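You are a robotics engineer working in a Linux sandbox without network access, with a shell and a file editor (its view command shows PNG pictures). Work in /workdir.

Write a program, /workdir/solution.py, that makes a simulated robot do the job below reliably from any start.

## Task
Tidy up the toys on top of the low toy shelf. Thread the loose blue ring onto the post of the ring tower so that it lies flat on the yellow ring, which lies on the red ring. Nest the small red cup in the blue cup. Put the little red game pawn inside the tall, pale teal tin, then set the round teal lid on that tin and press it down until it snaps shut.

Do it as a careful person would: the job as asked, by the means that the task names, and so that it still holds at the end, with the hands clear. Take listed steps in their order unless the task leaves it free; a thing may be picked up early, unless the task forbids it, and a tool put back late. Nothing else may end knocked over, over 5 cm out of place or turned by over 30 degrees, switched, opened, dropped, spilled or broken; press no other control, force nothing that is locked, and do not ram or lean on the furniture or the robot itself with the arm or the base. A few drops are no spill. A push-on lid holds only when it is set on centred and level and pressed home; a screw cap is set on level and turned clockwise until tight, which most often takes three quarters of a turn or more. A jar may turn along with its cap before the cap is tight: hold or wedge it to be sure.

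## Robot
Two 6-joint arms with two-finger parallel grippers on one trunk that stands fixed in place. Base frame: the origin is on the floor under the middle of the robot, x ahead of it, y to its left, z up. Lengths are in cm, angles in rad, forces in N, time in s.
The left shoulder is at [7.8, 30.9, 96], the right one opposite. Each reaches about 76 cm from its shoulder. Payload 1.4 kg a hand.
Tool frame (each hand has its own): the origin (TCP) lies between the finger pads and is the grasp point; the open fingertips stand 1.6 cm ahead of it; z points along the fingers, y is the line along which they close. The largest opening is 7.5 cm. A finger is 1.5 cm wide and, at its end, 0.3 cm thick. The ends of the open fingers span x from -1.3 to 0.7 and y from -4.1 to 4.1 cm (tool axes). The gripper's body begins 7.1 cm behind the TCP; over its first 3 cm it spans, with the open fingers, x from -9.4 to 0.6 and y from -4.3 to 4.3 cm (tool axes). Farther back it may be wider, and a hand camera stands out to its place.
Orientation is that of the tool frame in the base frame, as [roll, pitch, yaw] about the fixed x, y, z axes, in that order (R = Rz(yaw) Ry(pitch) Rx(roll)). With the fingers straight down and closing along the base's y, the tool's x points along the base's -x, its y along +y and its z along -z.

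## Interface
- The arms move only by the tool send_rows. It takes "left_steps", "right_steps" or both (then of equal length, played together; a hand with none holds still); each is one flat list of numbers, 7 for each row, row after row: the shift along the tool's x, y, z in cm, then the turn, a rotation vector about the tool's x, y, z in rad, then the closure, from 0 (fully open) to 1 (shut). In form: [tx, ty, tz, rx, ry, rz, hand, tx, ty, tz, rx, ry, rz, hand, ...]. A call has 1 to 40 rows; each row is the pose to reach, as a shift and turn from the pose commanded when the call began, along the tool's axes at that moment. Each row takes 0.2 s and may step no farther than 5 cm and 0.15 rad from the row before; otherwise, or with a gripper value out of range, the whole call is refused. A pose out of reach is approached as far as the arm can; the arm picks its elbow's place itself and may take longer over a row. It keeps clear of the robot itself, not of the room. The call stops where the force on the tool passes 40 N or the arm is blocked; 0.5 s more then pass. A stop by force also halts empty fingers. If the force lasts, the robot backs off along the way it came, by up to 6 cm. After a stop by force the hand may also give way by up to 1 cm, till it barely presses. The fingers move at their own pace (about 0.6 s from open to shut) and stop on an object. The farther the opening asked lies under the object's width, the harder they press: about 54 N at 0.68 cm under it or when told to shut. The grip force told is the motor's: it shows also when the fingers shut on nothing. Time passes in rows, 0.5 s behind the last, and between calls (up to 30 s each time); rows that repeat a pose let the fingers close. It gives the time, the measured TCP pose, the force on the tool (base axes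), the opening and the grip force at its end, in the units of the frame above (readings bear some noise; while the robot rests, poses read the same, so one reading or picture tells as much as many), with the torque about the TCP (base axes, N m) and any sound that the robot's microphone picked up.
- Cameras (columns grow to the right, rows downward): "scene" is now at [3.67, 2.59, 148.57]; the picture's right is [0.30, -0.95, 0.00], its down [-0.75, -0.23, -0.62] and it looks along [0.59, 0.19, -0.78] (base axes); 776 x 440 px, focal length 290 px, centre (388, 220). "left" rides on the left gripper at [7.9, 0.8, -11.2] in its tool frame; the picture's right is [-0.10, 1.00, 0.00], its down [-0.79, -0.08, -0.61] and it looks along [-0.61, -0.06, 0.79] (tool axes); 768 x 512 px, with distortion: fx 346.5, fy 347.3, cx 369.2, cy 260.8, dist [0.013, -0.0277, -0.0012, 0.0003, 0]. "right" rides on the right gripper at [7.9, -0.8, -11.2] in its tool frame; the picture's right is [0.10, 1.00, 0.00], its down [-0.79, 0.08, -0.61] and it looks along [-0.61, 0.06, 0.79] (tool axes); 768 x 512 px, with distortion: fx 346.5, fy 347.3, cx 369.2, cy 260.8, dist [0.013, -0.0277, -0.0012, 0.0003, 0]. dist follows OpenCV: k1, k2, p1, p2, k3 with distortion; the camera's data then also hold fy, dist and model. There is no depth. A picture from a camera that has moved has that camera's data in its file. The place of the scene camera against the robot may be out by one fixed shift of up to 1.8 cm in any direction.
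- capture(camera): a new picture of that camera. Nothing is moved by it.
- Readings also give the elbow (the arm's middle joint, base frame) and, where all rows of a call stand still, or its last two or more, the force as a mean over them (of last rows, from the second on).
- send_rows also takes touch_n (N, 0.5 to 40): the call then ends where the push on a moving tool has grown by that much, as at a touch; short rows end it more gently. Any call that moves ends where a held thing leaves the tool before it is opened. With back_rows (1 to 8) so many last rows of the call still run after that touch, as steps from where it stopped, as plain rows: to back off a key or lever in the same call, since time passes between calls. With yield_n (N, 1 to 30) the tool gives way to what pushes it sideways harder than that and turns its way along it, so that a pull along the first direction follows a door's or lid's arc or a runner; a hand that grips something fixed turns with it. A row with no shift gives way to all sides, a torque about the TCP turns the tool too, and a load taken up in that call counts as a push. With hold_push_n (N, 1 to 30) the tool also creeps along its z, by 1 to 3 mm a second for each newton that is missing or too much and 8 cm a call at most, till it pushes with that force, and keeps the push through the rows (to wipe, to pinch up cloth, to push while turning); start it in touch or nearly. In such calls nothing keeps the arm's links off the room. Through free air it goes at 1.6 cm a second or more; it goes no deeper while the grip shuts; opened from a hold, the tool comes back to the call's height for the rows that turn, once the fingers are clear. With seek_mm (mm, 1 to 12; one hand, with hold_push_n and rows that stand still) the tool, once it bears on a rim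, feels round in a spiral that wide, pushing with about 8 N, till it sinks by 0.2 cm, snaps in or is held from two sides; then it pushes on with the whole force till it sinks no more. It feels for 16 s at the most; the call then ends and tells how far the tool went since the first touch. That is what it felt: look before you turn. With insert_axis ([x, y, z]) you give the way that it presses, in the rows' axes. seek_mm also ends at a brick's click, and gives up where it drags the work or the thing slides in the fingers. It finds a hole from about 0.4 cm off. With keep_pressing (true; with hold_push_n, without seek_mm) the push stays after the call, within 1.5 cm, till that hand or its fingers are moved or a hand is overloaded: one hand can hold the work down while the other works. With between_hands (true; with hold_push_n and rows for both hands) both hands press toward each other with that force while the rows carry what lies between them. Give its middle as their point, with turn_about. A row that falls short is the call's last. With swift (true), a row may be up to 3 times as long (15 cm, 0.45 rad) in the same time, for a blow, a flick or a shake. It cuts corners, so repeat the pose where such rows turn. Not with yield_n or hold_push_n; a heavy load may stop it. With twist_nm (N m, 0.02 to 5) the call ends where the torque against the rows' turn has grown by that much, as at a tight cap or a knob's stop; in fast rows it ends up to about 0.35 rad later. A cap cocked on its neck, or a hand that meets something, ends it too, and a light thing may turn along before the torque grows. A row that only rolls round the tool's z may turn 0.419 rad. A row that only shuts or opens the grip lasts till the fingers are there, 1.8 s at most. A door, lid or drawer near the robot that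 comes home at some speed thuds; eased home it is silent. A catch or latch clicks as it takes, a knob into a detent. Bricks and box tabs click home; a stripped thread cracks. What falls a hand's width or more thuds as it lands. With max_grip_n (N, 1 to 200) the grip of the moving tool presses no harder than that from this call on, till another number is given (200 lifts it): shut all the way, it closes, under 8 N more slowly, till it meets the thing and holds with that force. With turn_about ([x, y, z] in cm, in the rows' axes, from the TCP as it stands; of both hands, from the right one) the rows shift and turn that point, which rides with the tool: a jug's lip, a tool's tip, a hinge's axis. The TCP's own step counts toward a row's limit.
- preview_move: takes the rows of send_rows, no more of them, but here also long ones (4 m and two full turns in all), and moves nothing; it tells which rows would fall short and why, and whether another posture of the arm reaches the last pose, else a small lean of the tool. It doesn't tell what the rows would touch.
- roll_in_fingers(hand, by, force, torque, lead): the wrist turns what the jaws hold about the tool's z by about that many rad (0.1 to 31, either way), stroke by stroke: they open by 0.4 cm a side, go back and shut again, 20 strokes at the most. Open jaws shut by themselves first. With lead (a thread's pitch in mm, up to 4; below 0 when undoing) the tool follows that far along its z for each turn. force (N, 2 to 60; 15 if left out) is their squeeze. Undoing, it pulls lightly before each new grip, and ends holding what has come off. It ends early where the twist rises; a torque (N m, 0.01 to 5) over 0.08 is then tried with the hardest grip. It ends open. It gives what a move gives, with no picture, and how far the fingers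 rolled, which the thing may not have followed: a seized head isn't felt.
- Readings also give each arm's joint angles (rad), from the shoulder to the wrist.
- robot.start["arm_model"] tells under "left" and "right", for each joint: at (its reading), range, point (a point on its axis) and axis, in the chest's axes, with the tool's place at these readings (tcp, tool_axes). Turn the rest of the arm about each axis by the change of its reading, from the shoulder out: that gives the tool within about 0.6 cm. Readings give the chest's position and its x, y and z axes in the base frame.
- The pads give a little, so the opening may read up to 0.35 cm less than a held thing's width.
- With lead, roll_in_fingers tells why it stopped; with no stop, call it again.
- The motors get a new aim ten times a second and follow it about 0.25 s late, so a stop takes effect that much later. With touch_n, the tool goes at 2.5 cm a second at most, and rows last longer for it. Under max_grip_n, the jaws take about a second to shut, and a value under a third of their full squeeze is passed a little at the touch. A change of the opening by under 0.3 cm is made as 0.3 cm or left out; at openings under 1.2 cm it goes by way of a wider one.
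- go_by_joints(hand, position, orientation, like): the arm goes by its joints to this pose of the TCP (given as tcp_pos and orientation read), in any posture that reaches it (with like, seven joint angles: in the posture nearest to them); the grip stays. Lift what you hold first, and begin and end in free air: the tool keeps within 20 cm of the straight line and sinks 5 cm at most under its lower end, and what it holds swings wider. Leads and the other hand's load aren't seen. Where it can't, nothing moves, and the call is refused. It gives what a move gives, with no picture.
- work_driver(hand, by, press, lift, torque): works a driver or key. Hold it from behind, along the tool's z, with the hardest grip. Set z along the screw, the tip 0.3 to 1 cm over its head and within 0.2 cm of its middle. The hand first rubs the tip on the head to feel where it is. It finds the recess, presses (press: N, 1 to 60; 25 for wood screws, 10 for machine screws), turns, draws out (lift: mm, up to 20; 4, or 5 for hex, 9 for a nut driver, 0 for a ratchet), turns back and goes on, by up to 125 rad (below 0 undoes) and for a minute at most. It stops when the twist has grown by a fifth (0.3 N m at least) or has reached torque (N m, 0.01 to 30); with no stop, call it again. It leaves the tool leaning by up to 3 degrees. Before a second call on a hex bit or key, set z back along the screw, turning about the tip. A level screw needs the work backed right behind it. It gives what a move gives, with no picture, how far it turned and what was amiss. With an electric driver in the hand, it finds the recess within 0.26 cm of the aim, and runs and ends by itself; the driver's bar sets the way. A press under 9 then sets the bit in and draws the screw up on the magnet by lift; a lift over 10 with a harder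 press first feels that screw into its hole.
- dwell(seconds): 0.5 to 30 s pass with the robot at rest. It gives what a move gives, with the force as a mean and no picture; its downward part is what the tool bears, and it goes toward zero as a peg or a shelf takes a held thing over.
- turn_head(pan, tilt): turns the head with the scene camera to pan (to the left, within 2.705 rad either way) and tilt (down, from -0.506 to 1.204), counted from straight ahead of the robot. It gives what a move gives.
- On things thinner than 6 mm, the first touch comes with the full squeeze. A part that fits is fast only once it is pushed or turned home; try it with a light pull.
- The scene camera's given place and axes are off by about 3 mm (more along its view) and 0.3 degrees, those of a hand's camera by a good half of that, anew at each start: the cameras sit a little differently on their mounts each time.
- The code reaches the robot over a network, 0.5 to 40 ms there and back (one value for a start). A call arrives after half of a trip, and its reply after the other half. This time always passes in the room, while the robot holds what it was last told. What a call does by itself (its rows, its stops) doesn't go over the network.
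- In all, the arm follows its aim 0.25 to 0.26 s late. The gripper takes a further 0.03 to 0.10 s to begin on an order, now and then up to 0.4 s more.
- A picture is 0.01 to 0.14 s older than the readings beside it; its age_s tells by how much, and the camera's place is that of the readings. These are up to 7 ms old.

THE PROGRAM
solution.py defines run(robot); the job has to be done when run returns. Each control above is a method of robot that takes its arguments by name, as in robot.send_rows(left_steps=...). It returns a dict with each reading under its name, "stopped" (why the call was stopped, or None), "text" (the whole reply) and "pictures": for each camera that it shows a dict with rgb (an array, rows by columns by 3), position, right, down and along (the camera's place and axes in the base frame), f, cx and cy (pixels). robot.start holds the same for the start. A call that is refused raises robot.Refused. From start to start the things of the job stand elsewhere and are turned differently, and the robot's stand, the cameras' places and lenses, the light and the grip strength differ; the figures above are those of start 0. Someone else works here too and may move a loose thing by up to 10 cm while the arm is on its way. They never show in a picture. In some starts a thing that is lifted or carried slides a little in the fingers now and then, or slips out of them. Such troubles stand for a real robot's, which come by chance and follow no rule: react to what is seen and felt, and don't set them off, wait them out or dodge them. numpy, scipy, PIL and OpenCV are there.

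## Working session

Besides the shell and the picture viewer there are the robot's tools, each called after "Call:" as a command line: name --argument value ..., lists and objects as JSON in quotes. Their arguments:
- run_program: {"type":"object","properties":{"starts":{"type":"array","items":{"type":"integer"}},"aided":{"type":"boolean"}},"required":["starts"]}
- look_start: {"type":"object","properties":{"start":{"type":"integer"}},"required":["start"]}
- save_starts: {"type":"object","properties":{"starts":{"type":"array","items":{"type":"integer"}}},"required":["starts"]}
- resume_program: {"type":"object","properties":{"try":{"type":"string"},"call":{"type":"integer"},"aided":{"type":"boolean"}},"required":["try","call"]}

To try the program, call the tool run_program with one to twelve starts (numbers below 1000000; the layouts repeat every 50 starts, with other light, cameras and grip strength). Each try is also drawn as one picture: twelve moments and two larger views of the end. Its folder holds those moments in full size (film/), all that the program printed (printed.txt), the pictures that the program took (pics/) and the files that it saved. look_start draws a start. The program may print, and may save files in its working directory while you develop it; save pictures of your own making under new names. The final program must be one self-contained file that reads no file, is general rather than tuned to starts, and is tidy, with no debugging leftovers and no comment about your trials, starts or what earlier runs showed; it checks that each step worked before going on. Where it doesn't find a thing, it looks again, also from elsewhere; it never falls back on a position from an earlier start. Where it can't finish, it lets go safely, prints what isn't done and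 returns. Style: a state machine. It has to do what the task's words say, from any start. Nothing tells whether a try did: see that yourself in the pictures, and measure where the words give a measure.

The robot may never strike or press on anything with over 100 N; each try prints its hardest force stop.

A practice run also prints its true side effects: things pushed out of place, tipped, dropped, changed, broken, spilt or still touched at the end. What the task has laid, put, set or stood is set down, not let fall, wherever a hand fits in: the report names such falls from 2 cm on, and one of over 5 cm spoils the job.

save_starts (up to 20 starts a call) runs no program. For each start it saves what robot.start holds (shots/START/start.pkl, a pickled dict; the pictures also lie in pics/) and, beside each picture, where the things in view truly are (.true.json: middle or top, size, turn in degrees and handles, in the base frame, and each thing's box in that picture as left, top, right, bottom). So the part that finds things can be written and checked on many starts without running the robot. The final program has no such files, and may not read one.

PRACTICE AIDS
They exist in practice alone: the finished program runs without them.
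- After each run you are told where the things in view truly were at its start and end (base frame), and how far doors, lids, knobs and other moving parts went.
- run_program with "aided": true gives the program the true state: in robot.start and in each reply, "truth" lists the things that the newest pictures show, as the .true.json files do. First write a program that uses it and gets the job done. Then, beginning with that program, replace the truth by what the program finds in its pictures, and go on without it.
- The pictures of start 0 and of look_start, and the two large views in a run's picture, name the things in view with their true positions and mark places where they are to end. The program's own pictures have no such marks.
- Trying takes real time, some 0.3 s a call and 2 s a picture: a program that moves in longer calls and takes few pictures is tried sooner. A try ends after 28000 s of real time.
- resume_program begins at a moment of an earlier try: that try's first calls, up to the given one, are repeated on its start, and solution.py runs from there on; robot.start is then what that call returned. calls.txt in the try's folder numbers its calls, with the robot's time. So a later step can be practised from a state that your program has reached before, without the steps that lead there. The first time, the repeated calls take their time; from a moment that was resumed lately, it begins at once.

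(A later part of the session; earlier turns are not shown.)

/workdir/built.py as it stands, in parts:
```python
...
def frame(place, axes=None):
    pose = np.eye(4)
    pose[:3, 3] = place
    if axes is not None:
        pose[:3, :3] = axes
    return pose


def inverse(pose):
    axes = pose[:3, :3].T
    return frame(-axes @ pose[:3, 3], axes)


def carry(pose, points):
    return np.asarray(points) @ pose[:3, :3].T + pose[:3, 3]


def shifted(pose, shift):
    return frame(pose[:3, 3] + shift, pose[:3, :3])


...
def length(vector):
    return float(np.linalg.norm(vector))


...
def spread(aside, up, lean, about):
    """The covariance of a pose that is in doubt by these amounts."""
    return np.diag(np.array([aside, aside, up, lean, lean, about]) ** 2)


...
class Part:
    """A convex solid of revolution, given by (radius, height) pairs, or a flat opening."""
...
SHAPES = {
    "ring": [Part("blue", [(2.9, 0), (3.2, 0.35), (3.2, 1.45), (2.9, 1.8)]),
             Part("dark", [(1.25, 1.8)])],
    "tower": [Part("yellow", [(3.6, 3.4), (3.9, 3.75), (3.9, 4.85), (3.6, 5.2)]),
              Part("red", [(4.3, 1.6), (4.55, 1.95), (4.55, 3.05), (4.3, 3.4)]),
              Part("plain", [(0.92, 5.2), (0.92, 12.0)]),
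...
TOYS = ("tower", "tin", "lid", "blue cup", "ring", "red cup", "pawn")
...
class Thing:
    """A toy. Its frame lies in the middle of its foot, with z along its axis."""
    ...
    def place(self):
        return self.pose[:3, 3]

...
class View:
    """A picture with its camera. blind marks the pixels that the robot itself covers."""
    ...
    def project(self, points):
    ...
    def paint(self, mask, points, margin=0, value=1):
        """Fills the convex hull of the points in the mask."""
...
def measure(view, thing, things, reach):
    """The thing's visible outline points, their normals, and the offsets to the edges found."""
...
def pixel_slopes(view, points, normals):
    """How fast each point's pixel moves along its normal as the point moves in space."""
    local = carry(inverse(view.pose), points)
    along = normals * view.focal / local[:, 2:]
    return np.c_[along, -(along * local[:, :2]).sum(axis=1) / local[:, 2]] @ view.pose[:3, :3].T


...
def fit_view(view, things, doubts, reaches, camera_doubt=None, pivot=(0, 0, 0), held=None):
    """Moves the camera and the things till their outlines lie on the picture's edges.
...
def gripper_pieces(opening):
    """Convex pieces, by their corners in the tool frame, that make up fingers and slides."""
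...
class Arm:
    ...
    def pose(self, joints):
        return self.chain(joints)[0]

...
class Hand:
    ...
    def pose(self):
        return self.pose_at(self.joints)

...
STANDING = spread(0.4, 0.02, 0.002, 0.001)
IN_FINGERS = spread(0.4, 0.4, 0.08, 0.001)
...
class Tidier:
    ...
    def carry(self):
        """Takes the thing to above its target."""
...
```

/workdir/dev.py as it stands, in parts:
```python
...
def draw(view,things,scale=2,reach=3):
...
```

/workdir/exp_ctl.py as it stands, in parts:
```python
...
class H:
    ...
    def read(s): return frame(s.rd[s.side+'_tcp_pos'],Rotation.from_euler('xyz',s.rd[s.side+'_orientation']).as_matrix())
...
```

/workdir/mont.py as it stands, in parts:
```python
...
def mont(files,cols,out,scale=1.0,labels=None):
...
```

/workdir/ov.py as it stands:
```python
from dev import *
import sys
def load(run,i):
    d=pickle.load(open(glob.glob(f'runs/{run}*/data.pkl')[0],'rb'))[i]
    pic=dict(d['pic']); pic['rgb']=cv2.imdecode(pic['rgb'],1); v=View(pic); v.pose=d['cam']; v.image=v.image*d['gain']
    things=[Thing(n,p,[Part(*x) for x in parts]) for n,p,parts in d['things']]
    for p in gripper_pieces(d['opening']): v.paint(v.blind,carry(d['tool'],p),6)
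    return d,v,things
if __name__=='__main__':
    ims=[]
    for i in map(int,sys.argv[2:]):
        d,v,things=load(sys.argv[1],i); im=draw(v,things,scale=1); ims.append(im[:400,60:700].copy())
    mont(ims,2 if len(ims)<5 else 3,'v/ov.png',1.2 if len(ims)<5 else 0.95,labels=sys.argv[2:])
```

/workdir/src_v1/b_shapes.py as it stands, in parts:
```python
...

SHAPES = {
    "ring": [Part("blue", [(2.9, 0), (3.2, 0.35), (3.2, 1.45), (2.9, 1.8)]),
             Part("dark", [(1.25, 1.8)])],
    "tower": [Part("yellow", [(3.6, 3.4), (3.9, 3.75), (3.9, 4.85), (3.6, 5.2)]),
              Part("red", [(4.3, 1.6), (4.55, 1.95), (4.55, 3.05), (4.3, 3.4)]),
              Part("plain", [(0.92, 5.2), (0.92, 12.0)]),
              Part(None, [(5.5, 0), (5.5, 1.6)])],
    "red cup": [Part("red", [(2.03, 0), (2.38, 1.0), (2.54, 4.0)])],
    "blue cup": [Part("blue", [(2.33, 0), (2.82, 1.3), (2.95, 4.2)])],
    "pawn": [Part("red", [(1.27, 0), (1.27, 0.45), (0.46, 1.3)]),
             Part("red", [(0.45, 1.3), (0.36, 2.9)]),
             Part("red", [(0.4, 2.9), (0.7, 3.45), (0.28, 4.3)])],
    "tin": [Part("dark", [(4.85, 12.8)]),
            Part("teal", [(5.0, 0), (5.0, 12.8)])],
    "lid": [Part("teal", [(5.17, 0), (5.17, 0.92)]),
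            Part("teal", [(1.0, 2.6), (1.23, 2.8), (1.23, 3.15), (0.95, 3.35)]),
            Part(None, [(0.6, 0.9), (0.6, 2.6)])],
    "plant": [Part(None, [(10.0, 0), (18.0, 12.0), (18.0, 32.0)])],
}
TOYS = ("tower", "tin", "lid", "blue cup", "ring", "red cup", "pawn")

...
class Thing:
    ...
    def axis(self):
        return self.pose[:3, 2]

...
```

```bash
cd /workdir; for s in 17 12; do awk '/plan lid/{f=1} f' runs/013_start$s/log.txt | grep -E "rel|push|PRESS|LOWER" | awk '$1<(s==17?345:370)' s=$s | sed 's/  */ /g' | cut -c1-130 | tail -n +5; echo; done
```

```text
 230.8 rel [ -5.06 -17.02 3.42] lean [-0. -0.4] grip [1.74 0. 2.18] true [ -5.1 -17.1 3.3 1. ]
 233.5 rel [ -5.37 -17.44 15.31] lean [ 0.9 -0.1] grip [1.7 0.04 2.29] true [ -5.5 -17.5 15.1 2. ]
 236.9 rel [-2.26 -1.99 19.86] lean [0.4 0.5] grip [1.67 0.02 2.38] true [-2.4 -2. 19.5 2. ]
 238.5 rel [ 0.46 -0.55 15.86] lean [2.1 1.6] grip [ 1.83 -0.01 2.54] true [ 0.3 -0.6 15.8 1. ]
 238.5 CARRY -> State.LOWER
 240.1 rel [-0.25 -0.49 12.91] lean [-4.4 0.3] grip [ 1.92 -0.12 2.49] true [-0.4 -0.4 13.1 0. ]
 243.8 rel [-0.1 0.57 13.24] lean [ 5.8 -1.4] grip [1.61 0.23 2.82] true [-0.3 0.2 12.9 5. ]
 247.5 rel [ 0.26 -0.3 14.4 ] lean [0.5 0.6] grip [1.68 0.18 2.74] true [-0.1 -0.6 14.4 2. ]
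 250.9 rel [-0.17 -0.18 13.9 ] lean [0.7 0.4] grip [1.71 0.17 2.7 ] true [-0.5 -0.4 13.9 1. ]
 254.4 rel [-0.23 -0.22 13.27] lean [1.4 1.5] grip [1.86 0.07 2.5 ] true [-0.4 -0.3 13.2 1. ]
 254.4 LOWER -> the hand does not come into line with the tin
 280.3 rel [-1.39 -1.42 20.07] lean [0. 0.9] grip [ 1.78 -0.06 2.61] true [-1.7 -1.4 20.1 1. ]
 281.9 rel [ 0.71 -0.48 16.25] lean [-3.4 1.1] grip [ 1.56 -0.19 2.88] true [ 0. -0.6 16.3 1. ]
 281.9 CARRY -> State.LOWER
 283.7 rel [-0.34 0.26 13.74] lean [ 2.4 -3. ] grip [1.59 0.25 2.87] true [-0.7 -0.3 13.6 2. ]
 287.0 rel [-0.14 -0.6 13.63] lean [1.2 1.2] grip [1.74 0.15 2.66] true [-0.4 -0.8 13.6 2. ]
 290.6 rel [-0.16 -0.29 13.72] lean [0.8 2.2] grip [ 1.89 -0.09 2.46] true [-0.3 -0.2 13.7 1. ]
 294.1 rel [-0.07 -0. 13.46] lean [0.7 0.3] grip [ 1.87 -0.07 2.49] true [-0.3 0. 13.4 1. ]
 297.6 rel [ 0.06 0.1 14.22] lean [ 0.3 -0.1] grip [ 1.87 -0.06 2.48] true [-0.2 0.1 14.2 1. ]
 297.6 LOWER -> the hand does not come into line with the tin
 321.6 rel [-1.51 -1.34 20.37] lean [-1.8 -1.7] grip [1.66 0.02 2.37] true [-1.7 -1.4 20.1 1. ]
 323.2 rel [ 0.06 -0.62 15.87] lean [ 0.3 -0.1] grip [ 1.78 -0.02 2.62] true [-0.3 -0.7 16. 1. ]
 323.2 CARRY -> State.LOWER
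 324.8 rel [-0.22 -0.48 13.23] lean [2.1 0.1] grip [ 1.97 -0.01 2.36] true [-0.4 -0.7 13.4 0. ]
 328.4 rel [-0.09 -0.2 13.6 ] lean [0. 0.2] grip [1.88 0.05 2.46] true [-0.3 -0.3 13.6 2. ]
 331.9 rel [-0.06 -0.05 13.98] lean [0.2 0.8] grip [ 1.87 -0.07 2.49] true [-0.3 0. 14. 1. ]
 331.9 LOWER -> State.PRESS
 335.4 push (6,) [63.68 -0.04 85.66] F [2.8, 1.6, 6.1] 
 337.1 push (11,) [63.65 0.04 85.32] F [0.2, 0.3, 11.5] 
 340.1 push (16,) [63.87 0.31 85.82] F [7.5, 4.6, -0.1] 
 341.8 push (2,) [63.85 0.31 85.73] F [2.2, 1.4, 1.8] 
 341.8 PRESS -> the lid has not snapped shut

 245.6 rel [ -5.56 -18.78 3.59] lean [ 0. -0.3] grip [1.75 0.01 2.34] true [ -5.6 -18.8 3.4 1. ]
 248.5 rel [-10.7 -20.13 15.57] lean [-0.2 0.6] grip [ 1.63 -0.07 2.77] true [-11.1 -20.1 15.6 1. ]
 252.5 rel [-2.36 -1.83 19.99] lean [0.7 0.9] grip [1.69 0.02 2.53] true [-2.6 -1.8 19.7 2. ]
 254.1 rel [ 0.28 -0.27 16.01] lean [ 2.8 -0.3] grip [1.86 0.1 2.75] true [ 0. -0.4 16.1 1. ]
 254.1 CARRY -> State.LOWER
 256.0 rel [-0.19 -0.23 13.4 ] lean [0.4 2.4] grip [1.89 0.02 2.72] true [-0.5 -0.3 13.3 2. ]
 259.9 rel [-0.38 -0.03 13.7 ] lean [-1.7 -0.6] grip [ 1.74 -0.03 2.44] true [-0.6 0. 13.5 1. ]
 263.5 rel [-0.04 -0.07 13.35] lean [3.5 2.3] grip [ 1.95 -0.04 2.61] true [-0.2 0. 13.3 2. ]
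 267.1 rel [ 0.04 0.04 14.29] lean [-2.4 -1.6] grip [ 1.74 -0.02 2.42] true [-0.2 0. 13.9 2. ]
 270.4 rel [-0.11 -0.11 13.13] lean [4. 1.9] grip [1.91 0.02 2.69] true [-0.3 -0.1 13.1 2. ]
 270.4 LOWER -> the hand does not come into line with the tin
 296.7 rel [-1.5 -1.17 20.55] lean [-2.7 -1.5] grip [1.69 0.03 2.53] true [-1.7 -1.2 20.3 2. ]
 298.3 rel [ 0.01 -0.48 16.37] lean [-4.4 1.9] grip [ 1.86 -0.03 2.71] true [-0.3 -0.5 16.4 2. ]
 298.3 CARRY -> State.LOWER
 300.1 rel [-0.17 -0.1 13.56] lean [ 4.4 -0.1] grip [ 1.88 -0.09 2.73] true [-0.4 -0.1 13.3 3. ]
 303.7 rel [ 0.23 -0.2 14.14] lean [-0. -0.2] grip [ 1.87 -0.08 2.69] true [-0.1 -0.2 14.1 2. ]
 307.1 rel [-0.16 0.01 14.13] lean [-1.4 -1.9] grip [ 1.74 -0.03 2.42] true [-0.4 0. 13.8 2. ]
 310.5 rel [-0.29 -0.08 12.98] lean [ 0.7 -0.2] grip [ 1.73 -0.03 2.41] true [-0.4 0. 12.8 1. ]
 314.4 rel [ 0.02 0.09 13.79] lean [0.6 0.3] grip [ 1.75 -0.03 2.43] true [-0.1 0.1 13.6 1. ]
 314.4 LOWER -> State.PRESS
 317.8 push (6,) [63.68 1.23 85.48] F [-0.3, -0.9, 5.5] 
 319.5 push (11,) [63.81 1.29 85.35] F [-2.0, -1.5, 10.2] 
 322.5 push (16,) [63.95 1.31 85.8 ] F [-13.1, -6.3, -1.4] 
 324.2 push (2,) [63.96 1.39 85.76] F [2.9, 2.5, 2.4] 
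 324.2 PRESS -> the lid has not snapped shut
 351.0 rel [-2.37 -1.7 20.26] lean [1.6 0.7] grip [1.75 0.04 2.45] true [-2.5 -1.7 19.9 3. ]
 352.6 rel [ 0. -0.38 16.1 ] lean [3.2 1.3] grip [1.9 0.06 2.62] true [-0.2 -0.4 16. 2. ]
 352.6 CARRY -> State.LOWER
 354.4 rel [-0.25 -0.45 13.36] lean [1.3 1.3] grip [ 1.97 -0.03 2.54] true [-0.4 -0.4 13.4 1. ]
 358.0 rel [-0.09 0.15 13.79] lean [ 0.5 -0. ] grip [1.94 0.06 2.59] true [-0.4 0.1 13.8 1. ]
 361.5 rel [-0.08 -0. 13.81] lean [0.7 0.8] grip [ 2. -0.02 2.5 ] true [-0.3 0.1 13.8 1. ]
 361.5 LOWER -> State.PRESS
 365.0 push (6,) [63.42 1.26 85.61] F [0.7, 0.1, 6.3] 
 366.8 push (11,) [63.4 1.25 85.26] F [-2.9, -1.0, 10.5] snap
 369.7 push (16,) [63.67 1.44 85.81] F [0.9, 0.2, 0.7] snap
```

```bash
cd /workdir; awk '/plan lid/{f=1} f' runs/013_start17/log.txt | grep " look" | sed 's/  */ /g' | cut -c1-130 | sed -n 5,14p; python - <<'E'
from ov import *
idx=[i for i,d in enumerate(pickle.load(open('runs/013_start17/data.pkl','rb'))) if d['job']=='lid' and d['held']]
ims=[]
for i in (idx[2],idx[3],idx[5],idx[7]):
    d,v,things=load('013_start17',i); im=draw(v,things,scale=2); ims.append(im[120:720,330:1130].copy())
mont(ims,2,'v/ov.png',0.9)
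E
```

```text
 230.8 look 41 right d [-0.02 0.02 -0.1 ] [-0. 0.1 0.1] tin:67/82 lid:79/105
 233.5 look 42 right d [-0.03 -0.02 -0.04] [ 0. -0. 0.] tin:143/171 lid:72/101
 236.9 look 43 right d [ 0.11 -0.26 0.07] [-0.4 -0.1 0.1] tin:77/92 tower:136/157 lid:68/106
 238.5 look 44 right d [ 0.06 -0.03 -0.02] [-0.2 0.2 -0.1] tin:82/88 tower:84/102 lid:56/109
 240.1 look 45 right d [-0.01 0.01 -0.1 ] [-0.1 -0. -0. ] tin:17/21 tower:88/108 lid:32/64
 243.8 look 46 right d [-0.05 0.03 0.09] [ 0.1 0.1 -0. ] tin:64/77 tower:126/145 lid:58/107
 247.5 look 47 right d [ 0.04 -0.05 0.02] [ 0. 0. -0.1] tin:73/78 tower:71/87 lid:53/109
 250.9 look 48 right d [-0.03 0.03 -0.05] [-0.1 -0. 0. ] tin:67/74 tower:88/107 lid:55/108
 254.4 look 49 right d [ 0. -0.02 -0.03] [ 0. -0. -0.] tin:56/67 tower:87/104 lid:45/103
 280.3 look 50 right d [-0.01 0.05 0.08] [ 0.2 -0.2 -0.1] tin:73/90 tower:110/129 lid:58/109
```

View /workdir/v/ov.png

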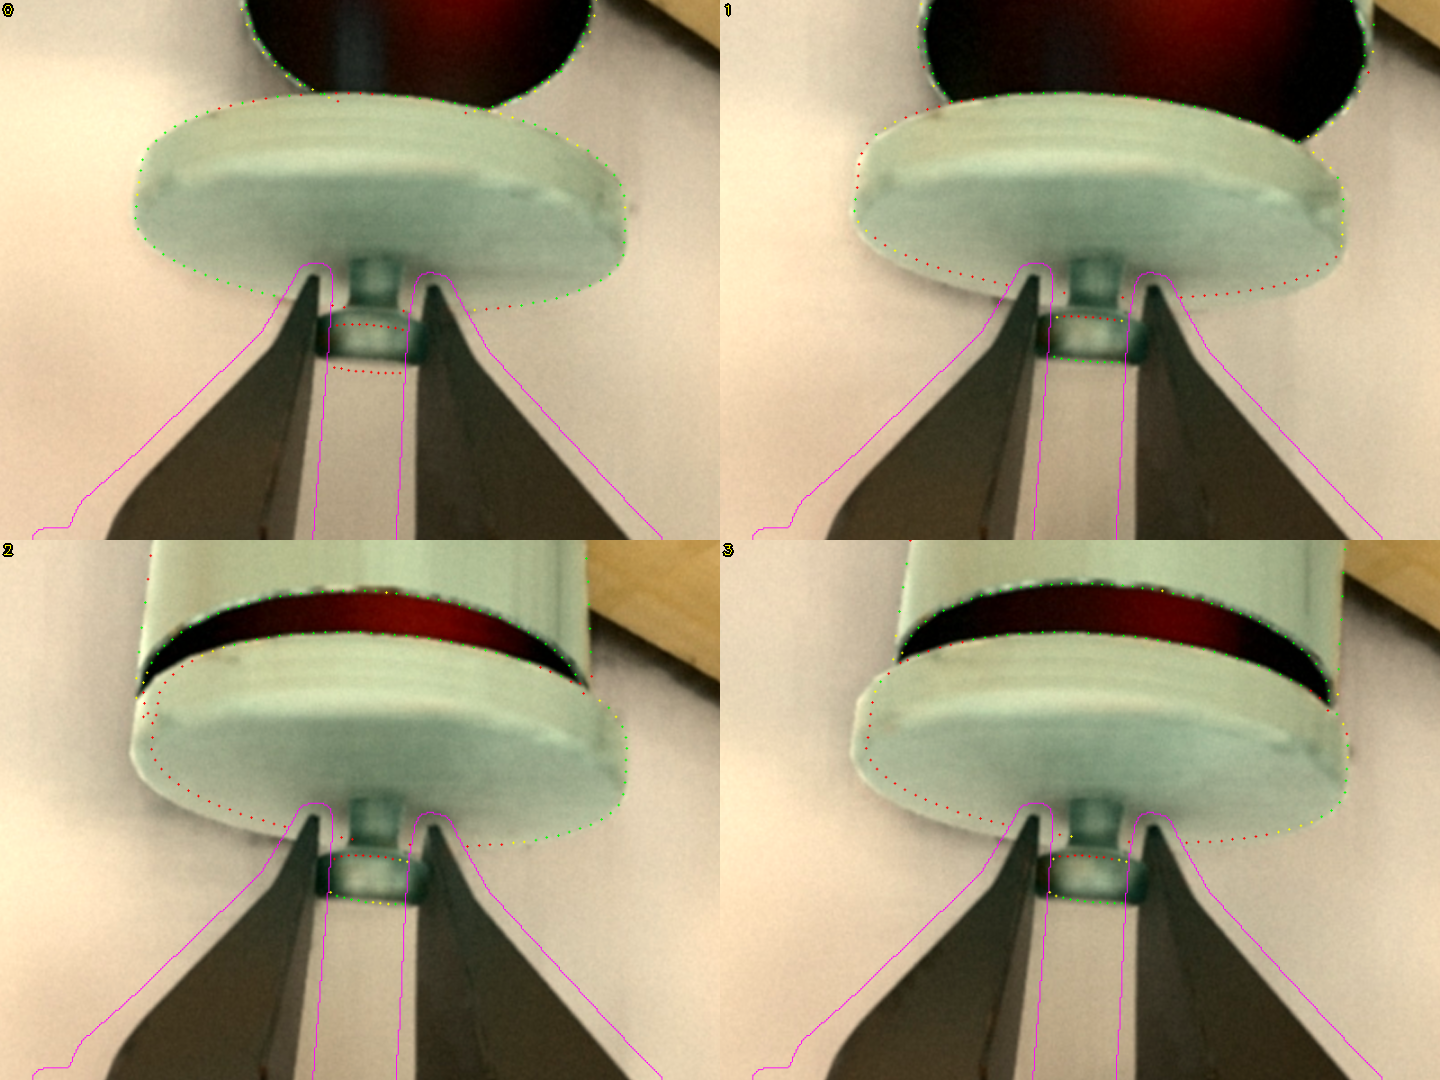

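```bash
cd /workdir; cat > cal5.py <<'E'
from ov import *
import built
def pics(pat):
    for r in sorted(glob.glob(f'runs/{pat}*')):
        D=pickle.load(open(r+'/data.pkl','rb'))
        for i,d in enumerate(D):
            pic=dict(d['pic']); pic['rgb']=cv2.imdecode(pic['rgb'],1); v=View(pic); v.pose=d['cam']; v.image=v.image*d['gain']
            for p in gripper_pieces(d['opening']): v.paint(v.blind,carry(d['tool'],p),6)
            yield r,i,d,v
def mkthings(d):
    return [Thing(n,p,list(SHAPES[n])+[Part(*x) for x in parts[len(SHAPES[n]):] if n in('tower','blue cup')]) for n,p,parts in d['things']]
if __name__=='__main__':
  keys=[(n,k,j,c) for n in TOYS for k,p in enumerate(SHAPES[n]) if p.look for j in range(len(p.profile)) for c in 'rz']
  ix={k:i for i,k in enumerate(keys)}; N=len(keys)
  P=list(pics(sys.argv[1]))
  for it in range(int(sys.argv[2])):
    H=np.zeros((N,N)); g=np.zeros(N); cnt=0
    for r,i,d,v in P:
        things=mkthings(d); held=things[-1] if d['held'] else None; doubts={}
        T=d['truth']; ok=[t for t in things if t is not held and t.name in T and abs(T[t.name][2]-70)<.15 and T[t.name][3]<1 and abs(t.place[2]-70)<.2]
        if not ok: continue
        off=np.median([T[t.name][:3]-t.place for t in ok],axis=0); off[2]=0
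        ok=[t for t in ok if length((T[t.name][:3]-t.place-off)[:2])<0.8]
        cam=v.pose.copy(); v.pose=shifted(v.pose,off)
        for t in things: t.pose=shifted(t.pose,off)
        for t in ok: t.pose=frame([*T[t.name][:2],70]); doubts[t.name]=spread(.04,.005,.0005,.0005)
        if held is not None: doubts[held.name]=spread(.3,.3,.04,.001)
        cd=spread(.5,.5,.02,.02)
        fit_view(v,things,doubts,(8,5,4,3),cd,v.pose[:3,3]+15*v.pose[:3,2],held)
        fitted=[t for t in things if t.name in doubts]; M=6+6*len(fitted); rows=[]; ms=[]
        for k,t in enumerate(fitted):
            allp=t.parts
            for pi,part in enumerate(SHAPES[t.name]):
                if not part.look: continue
                t1=Thing(t.name,t.pose,[part]); pts,nor,o=measure(v,t1,things,5); s=np.isfinite(o); pts,nor,o=pts[s],nor[s],o[s]
                if not len(o): continue
                sl=pixel_slopes(v,pts,nor); R=np.zeros((len(o),M+N))
                R[:,6+6*k:12+6*k]=np.c_[sl,np.cross(pts-t.place,sl)]
                if t is not held: R[:,:6]=-np.c_[sl,np.cross(pts-v.pose[:3,3],sl)]
                loc=carry(inverse(t.pose),pts); rad=np.c_[loc[:,:2],0*o]; rad=(rad/np.linalg.norm(rad,axis=1)[:,None])@t.pose[:3,:3].T
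                for j in range(len(part.profile)):
                    w=np.interp(loc[:,2],part.heights,np.eye(len(part.profile))[j])
                    R[:,M+ix[t.name,pi,j,'r']]=w*(sl*rad).sum(1); R[:,M+ix[t.name,pi,j,'z']]=w*(sl@t.axis)
                rows.append(R); ms.append(o)
        v.pose=cam
        if not rows: continue
        R=np.vstack(rows); m=np.concatenate(ms); w=1/(1+(m/2.5)**2)**2/4
        A=(R.T*w)@R; b=R.T@(w*m); A[:M,:M]+=np.linalg.inv(block_diag(cd,*[doubts[t.name] for t in fitted]))
        pr=np.zeros(M)
        for k,t in enumerate(fitted):
            if t is not held: pr[6+6*k:8+6*k]=(T[t.name][:2]-t.place[:2])/.04**2
        b[:M]+=pr
        S=np.linalg.solve(A[:M,:M],np.c_[A[:M,M:],b[:M]]); H+=A[M:,M:]-A[M:,:M]@S[:,:-1]; g+=b[M:]-A[M:,:M]@S[:,-1]; cnt+=1
    pri=np.array([1e6 if (c=='z' and j==0 and SHAPES[n][k].heights[0]==0) else 1/.04**2 for n,k,j,c in keys])
    x=np.linalg.solve(H+np.diag(pri),g); print(it,cnt,np.abs(x).max())
    for n in TOYS:
        for k,p in enumerate(SHAPES[n]):
            if p.look: SHAPES[n][k]=Part(p.look,[(round(r+x[ix[n,k,j,'r']],3),round(z+x[ix[n,k,j,'z']],3)) for j,(r,z) in enumerate(p.profile)])
  for n in TOYS: print(n,[(p.look,[(round(float(a),2),round(float(b),2)) for a,b in p.profile]) for p in SHAPES[n] if p.look])
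E
time python cal5.py 013 4
```

```text
0 279 0.09002168659011787
1 279 0.09537635528717196
2 279 0.08489731427792337
3 279 0.04258621882763806
tower [('yellow', [(3.68, 3.54), (3.91, 3.79), (3.88, 4.82), (3.62, 5.17)]), ('red', [(4.31, 1.7), (4.5, 1.88), (4.54, 3.06), (4.36, 3.37)]), ('plain', [(0.91, 5.15), (0.88, 12.04)])]
tin [('dark', [(4.85, 12.86)]), ('teal', [(5.01, 0.0), (4.94, 12.81)])]
lid [('teal', [(5.13, 0.1), (5.16, 1.07)]), ('teal', [(1.02, 2.44), (1.28, 2.75), (1.21, 3.14), (1.22, 3.24)])]
blue cup [('blue', [(2.35, -0.0), (2.79, 1.2), (2.94, 4.2)])]
ring [('blue', [(2.83, 0.0), (3.16, 0.3), (3.19, 1.41), (2.93, 1.74)]), ('dark', [(1.27, 1.82)])]
red cup [('red', [(2.02, -0.0), (2.37, 1.09), (2.54, 4.04)])]
pawn [('red', [(1.24, 0.0), (1.27, 0.41), (0.39, 1.24)]), ('red', [(0.46, 1.3), (0.36, 2.9)]), ('red', [(0.44, 2.89), (0.7, 3.42), (0.29, 4.28)])]
real	0m48.981s
user	1m33.642s
sys	0m0.936s
```

```bash
cd /workdir; python - <<'E'
p='src/b_shapes.py'; s=open(p).read()
a=s.index('SHAPES = {'); b=s.index('TOYS =')
s=s[:a]+'''SHAPES = {
    "ring": [Part("blue", [(2.85, 0), (3.18, 0.32), (3.19, 1.42), (2.92, 1.76)]),
             Part("dark", [(1.27, 1.8)])],
    "tower": [Part("yellow", [(3.66, 3.5), (3.9, 3.78), (3.89, 4.83), (3.62, 5.18)]),
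              Part("red", [(4.3, 1.68), (4.52, 1.9), (4.54, 3.06), (4.35, 3.38)]),
              Part("plain", [(0.9, 5.2), (0.9, 12.0)]),
              Part(None, [(5.5, 0), (5.5, 1.6)])],
    "red cup": [Part("red", [(2.02, 0), (2.37, 1.08), (2.54, 4.03)])],
    "blue cup": [Part("blue", [(2.35, 0), (2.8, 1.22), (2.94, 4.2)])],
    "pawn": [Part("red", [(1.25, 0), (1.27, 0.42), (0.42, 1.27)]),
             Part("red", [(0.45, 1.3), (0.36, 2.9)]),
             Part("red", [(0.42, 2.9), (0.7, 3.43), (0.28, 4.3)])],
    "tin": [Part("dark", [(4.85, 12.85)]),
            Part("teal", [(5.0, 0), (4.97, 12.8)])],
    "lid": [Part("teal", [(5.14, 0.05), (5.16, 1.05)]),
            Part("teal", [(1.02, 2.45), (1.25, 2.72), (1.22, 3.25)]),
            Part(None, [(0.6, 1.05), (0.6, 2.45)])],
    "plant": [Part(None, [(10.0, 0), (18.0, 12.0), (18.0, 32.0)])],
}
'''+s[b:]
open(p,'w').write(s)
E
cat > t_held.py <<'E'
from cal5 import *
np.set_printoptions(precision=2,suppress=True,linewidth=200)
KEPT=spread(0.03,0.03,0.004,0.001)
prev=None; last=None
for r,i,d,v in pics(sys.argv[1]):
    if d['job']!='lid' or not d['held']: prev=None; continue
    things=mkthings(d); held=things.pop()
    if prev is not None: held.pose=v.pose@prev
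    fit=fit_view(v,things+[held],{t.name:STANDING for t in things},(6,4,3,3),spread(.2,.2,.005,.005),d['tool'][:3,3],held)
    a=replace(held); b=replace(held)
    ma=fit_view(v,things+[a],{'lid':KEPT},(5,4,3)).matches['lid']; mb=fit_view(v,things+[b],{'lid':IN_FINGERS},(16,10,6,4,3,3)).matches['lid']
    h=b if prev is None or mb.confirmed>1.15*ma.confirmed+3 else a
    prev=inverse(v.pose)@h.pose; tin=[t for t in things if t.name=='tin']
    if not tin: continue
    T=d['truth']; e=h.place-tin[0].place-(T['lid']-T['tin'])[:3]
    print(r[-7:],i,'%d %d /%d'%(ma.confirmed,mb.confirmed,ma.expected),'B' if h is b else ' ','err',e,'lean %.1f true %.0f'%(np.degrees(length(h.axis[:2])),T['lid'][3]),'rel',(T['lid']-T['tin'])[:3].round(1),'tin %d/%d'%(fit.matches['tin'].confirmed,fit.matches['tin'].expected))
    if T['lid'][2]-T['tin'][2]<12.9 and T['tin'][2]>70.1: prev=None
E
python t_held.py 013_start1 | head -64
```

```text
start12 41 75 72 /96 B err [ 0.15  0.1  -0.08] lean 1.5 true 1 rel [ -5.6 -18.8   3.4] tin 66/90
start12 42 61 70 /87   err [ 0.08 -0.03 -0.02] lean 1.9 true 1 rel [-11.1 -20.1  15.6] tin 129/152
start12 43 62 65 /101   err [ 0.19 -0.03  0.16] lean 3.0 true 2 rel [-2.6 -1.8 19.7] tin 65/77
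start12 44 52 53 /99   err [0.23 0.03 0.03] lean 1.7 true 1 rel [ 0.  -0.4 16.1] tin 59/68
start12 45 62 60 /98   err [0.29 0.07 0.19] lean 1.6 true 2 rel [-0.5 -0.3 13.3] tin 51/66
start12 46 59 66 /95   err [ 0.29  0.09 -0.03] lean 0.3 true 1 rel [-0.6  0.  13.5] tin 51/68
start12 47 63 65 /100   err [0.25 0.08 0.08] lean 2.4 true 2 rel [-0.2  0.  13.3] tin 58/69
start12 48 61 58 /101   err [0.32 0.16 0.18] lean 1.6 true 2 rel [-0.2  0.  13.9] tin 66/75
start12 49 61 63 /98   err [0.22 0.03 0.1 ] lean 3.0 true 2 rel [-0.3 -0.1 13.1] tin 54/67
start12 50 82 81 /101   err [0.2  0.05 0.1 ] lean 1.4 true 2 rel [-1.7 -1.2 20.3] tin 70/80
start12 51 54 53 /100   err [0.26 0.07 0.04] lean 1.0 true 2 rel [-0.3 -0.5 16.4] tin 62/69
start12 52 63 67 /98   err [0.16 0.13 0.36] lean 4.2 true 3 rel [-0.4 -0.1 13.3] tin 60/71
start12 53 62 66 /100   err [0.29 0.12 0.11] lean 1.9 true 2 rel [-0.1 -0.2 14.1] tin 64/74
start12 54 60 61 /99   err [0.33 0.14 0.11] lean 1.6 true 2 rel [-0.4  0.  13.8] tin 64/73
start12 55 32 36 /60   err [ 0.2   0.05 -0.07] lean 2.0 true 1 rel [-0.4  0.  12.8] tin 14/22
start12 56 61 65 /99   err [ 0.19  0.1  -0.03] lean 2.1 true 1 rel [-0.1  0.1 13.6] tin 62/72
start12 57 73 75 /105   err [0.23 0.07 0.22] lean 1.9 true 3 rel [-2.5 -1.7 19.9] tin 70/79
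start12 58 59 62 /103   err [0.3  0.05 0.18] lean 1.3 true 2 rel [-0.2 -0.4 16. ] tin 63/72
start12 59 65 61 /104   err [0.34 0.12 0.04] lean 1.0 true 1 rel [-0.4 -0.4 13.4] tin 56/68
start12 60 68 68 /103   err [0.47 0.09 0.09] lean 2.1 true 1 rel [-0.4  0.1 13.8] tin 61/73
start12 61 70 67 /104   err [0.43 0.04 0.1 ] lean 2.1 true 1 rel [-0.3  0.1 13.8] tin 63/73
start12 66 35 47 /68 B err [-1.5  -2.03  1.37] lean 1.5 true 4 rel [ 0.4  0.2 12.8] tin 6/42
start12 67 33 48 /88 B err [-4.76 -2.94  3.67] lean 4.2 true 7 rel [ 0.8  0.4 12.8] tin 0/58
start12 68 37 46 /94 B err [-3.85 -2.9   6.26] lean 6.2 true 8 rel [ 0.8  0.9 12.7] tin 0/82
start12 69 31 47 /96 B err [-0.93 -1.64  1.97] lean 6.0 true 8 rel [ 0.8  0.8 12.7] tin 9/71
start12 70 27 49 /101 B err [-0.45 -0.66  0.57] lean 5.1 true 7 rel [ 0.7  0.8 12.7] tin 16/71
start17 41 74 77 /104 B err [ 0.22  0.08 -0.14] lean 1.0 true 1 rel [ -5.1 -17.1   3.3] tin 66/81
start17 42 71 78 /102   err [ 0.18 -0.08  0.09] lean 2.0 true 2 rel [ -5.5 -17.5  15.1] tin 141/173
start17 43 69 81 /108   err [ 0.15 -0.05  0.25] lean 2.5 true 2 rel [-2.4 -2.  19.5] tin 77/93
start17 44 65 72 /108   err [0.17 0.02 0.15] lean 1.9 true 1 rel [ 0.3 -0.6 15.8] tin 82/89
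start17 45 35 37 /68   err [ 0.23  0.03 -0.14] lean 0.9 true 0 rel [-0.4 -0.4 13.1] tin 18/23
start17 46 64 70 /106   err [ 0.08 -0.02  0.43] lean 5.5 true 5 rel [-0.3  0.2 12.9] tin 60/72
start17 47 66 70 /109   err [ 0.25 -0.    0.11] lean 2.4 true 2 rel [-0.1 -0.6 14.4] tin 72/79
start17 48 70 69 /108   err [ 0.26 -0.06  0.11] lean 2.0 true 1 rel [-0.5 -0.4 13.9] tin 64/74
start17 49 60 60 /103   err [0.26 0.   0.14] lean 1.8 true 1 rel [-0.4 -0.3 13.2] tin 56/69
start17 50 71 79 /108   err [ 0.21 -0.03  0.1 ] lean 1.1 true 1 rel [-1.7 -1.4 20.1] tin 76/90
start17 51 68 69 /108   err [0.23 0.04 0.09] lean 1.6 true 1 rel [ 0.  -0.6 16.3] tin 78/86
start17 52 69 70 /108   err [0.16 0.1  0.26] lean 2.0 true 2 rel [-0.7 -0.3 13.6] tin 62/73
start17 53 66 69 /105   err [ 0.24 -0.02  0.12] lean 2.5 true 2 rel [-0.4 -0.8 13.6] tin 60/72
start17 54 66 69 /108   err [0.22 0.   0.09] lean 1.6 true 1 rel [-0.3 -0.2 13.7] tin 66/72
start17 55 68 68 /107   err [0.29 0.06 0.11] lean 0.7 true 1 rel [-0.3  0.  13.4] tin 63/72
start17 56 66 67 /108   err [0.3  0.05 0.09] lean 1.2 true 1 rel [-0.2  0.1 14.2] tin 70/76
start17 57 72 76 /110   err [0.19 0.04 0.16] lean 0.9 true 1 rel [-1.7 -1.4 20.1] tin 72/88
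start17 58 69 70 /110   err [ 0.26  0.02 -0.01] lean 0.5 true 1 rel [-0.3 -0.7 16. ] tin 80/89
start17 59 52 55 /101   err [ 0.5   0.4  -0.19] lean 0.4 true 0 rel [-0.4 -0.7 13.4] tin 46/69
start17 60 66 64 /109   err [0.32 0.06 0.07] lean 1.8 true 2 rel [-0.3 -0.3 13.6] tin 61/72
start17 61 66 66 /109   err [0.27 0.   0.06] lean 1.2 true 1 rel [-0.3  0.  14. ] tin 68/74
start17 66 80 84 /94 B err [0.03 0.08 0.08] lean 0.6 true 1 rel [ -4.8 -17.1   3.3] tin 63/85
start17 67 70 69 /87   err [-0.01 -0.1   0.19] lean 1.8 true 2 rel [ -5.2 -17.2  15.3] tin 150/178
start17 68 78 79 /95   err [ 0.   -0.03  0.32] lean 1.5 true 2 rel [-2.2 -1.6 19.8] tin 67/79
start17 69 67 68 /94   err [ 0.07 -0.09  0.18] lean 0.5 true 1 rel [ 0.3 -0.2 16.1] tin 66/74
start17 70 39 33 /77   err [0.08 0.02 0.44] lean 1.9 true 2 rel [-0.3 -0.3 12.8] tin 37/61
start17 71 66 57 /92   err [ 0.17 -0.13  0.6 ] lean 5.0 true 5 rel [-0.3  0.1 13.9] tin 65/76
start17 72 66 58 /88   err [ 0.16 -0.04  0.24] lean 2.1 true 2 rel [-0.7 -0.4 13.6] tin 53/67
start17 73 66 62 /90   err [ 0.09 -0.1   0.49] lean 3.4 true 4 rel [-0.6 -0.5 13.5] tin 56/70
start17 74 67 81 /94 B err [ 0.19 -0.01  0.37] lean 2.5 true 3 rel [-2.7 -1.9 20.5] tin 70/79
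start17 75 78 78 /95   err [ 0.2  -0.04  0.47] lean 2.8 true 4 rel [-0.9 -0.9 16.3] tin 77/87
start17 76 59 52 /86   err [0.21 0.01 0.27] lean 1.6 true 2 rel [-0.5  0.  13. ] tin 49/66
start17 77 68 66 /92   err [0.28 0.06 0.24] lean 2.5 true 3 rel [-0.6 -0.7 13.8] tin 60/71
start17 78 28 59 /94 B err [ 0.07 -0.05  0.6 ] lean 3.3 true 5 rel [-2.5 -1.6 20.2] tin 74/86
start17 79 75 75 /107   err [ 0.17 -0.02  0.58] lean 3.3 true 5 rel [-1.1 -0.8 16.6] tin 81/90
start17 80 38 35 /72   err [0.23 0.13 0.13] lean 1.5 true 3 rel [-0.9 -0.4 12.9] tin 13/23
start17 81 62 67 /109   err [ 0.24 -0.04  0.54] lean 3.1 true 4 rel [-0.4 -0.1 13.3] tin 62/73
start17 82 61 64 /109   err [0.34 0.06 0.09] lean 1.2 true 1 rel [-0.4  0.  14.1] tin 69/77
```

```bash
cd /workdir; cat > t_zoom.py <<'E'
from cal5 import *
want=[('013_start12',60),('013_start17',56),('013_start8',46)]; ims=[]
for run,k in want:
  for r,i,d,v in pics(run):
    if i!=k: continue
    things=mkthings(d); held=things[-1]
    fit=fit_view(v,things,{**{t.name:STANDING for t in things},'lid':IN_FINGERS},(10,6,4,3,3),spread(.2,.2,.005,.005),d['tool'][:3,3],held)
    T=d['truth']; print({t.name:(t.place-T[t.name][:3]).round(2) for t in things if t.name in T and t.name in fit.matches and fit.matches[t.name].confirmed>10})
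    im=draw(v,things,scale=4); c=v.project(held.place[None])[0]
    for dx in(-125,125):
        x,y=int((c[0]+dx)*4),int(c[1]*4); ims.append(im[y-300:y+150,x-200:x+200].copy())
mont(ims,3,'v/ov.png',1.1)
E
python t_zoom.py
```

```text
{'tin': array([ 0.24, -0.13, -0.04]), 'tower': array([ 0.8 , -0.15,  0.01]), 'lid': array([ 0.6 , -0.13,  0.07])}
{'tin': array([ 1.32,  0.5 , -0.02]), 'tower': array([ 1.43,  0.52, -0.01]), 'lid': array([1.58, 0.55, 0.08])}
{'tower': array([ 0.62,  0.69, -0.02]), 'tin': array([ 0.56,  0.32, -0.02]), 'lid': array([0.74, 0.39, 0.12])}
```

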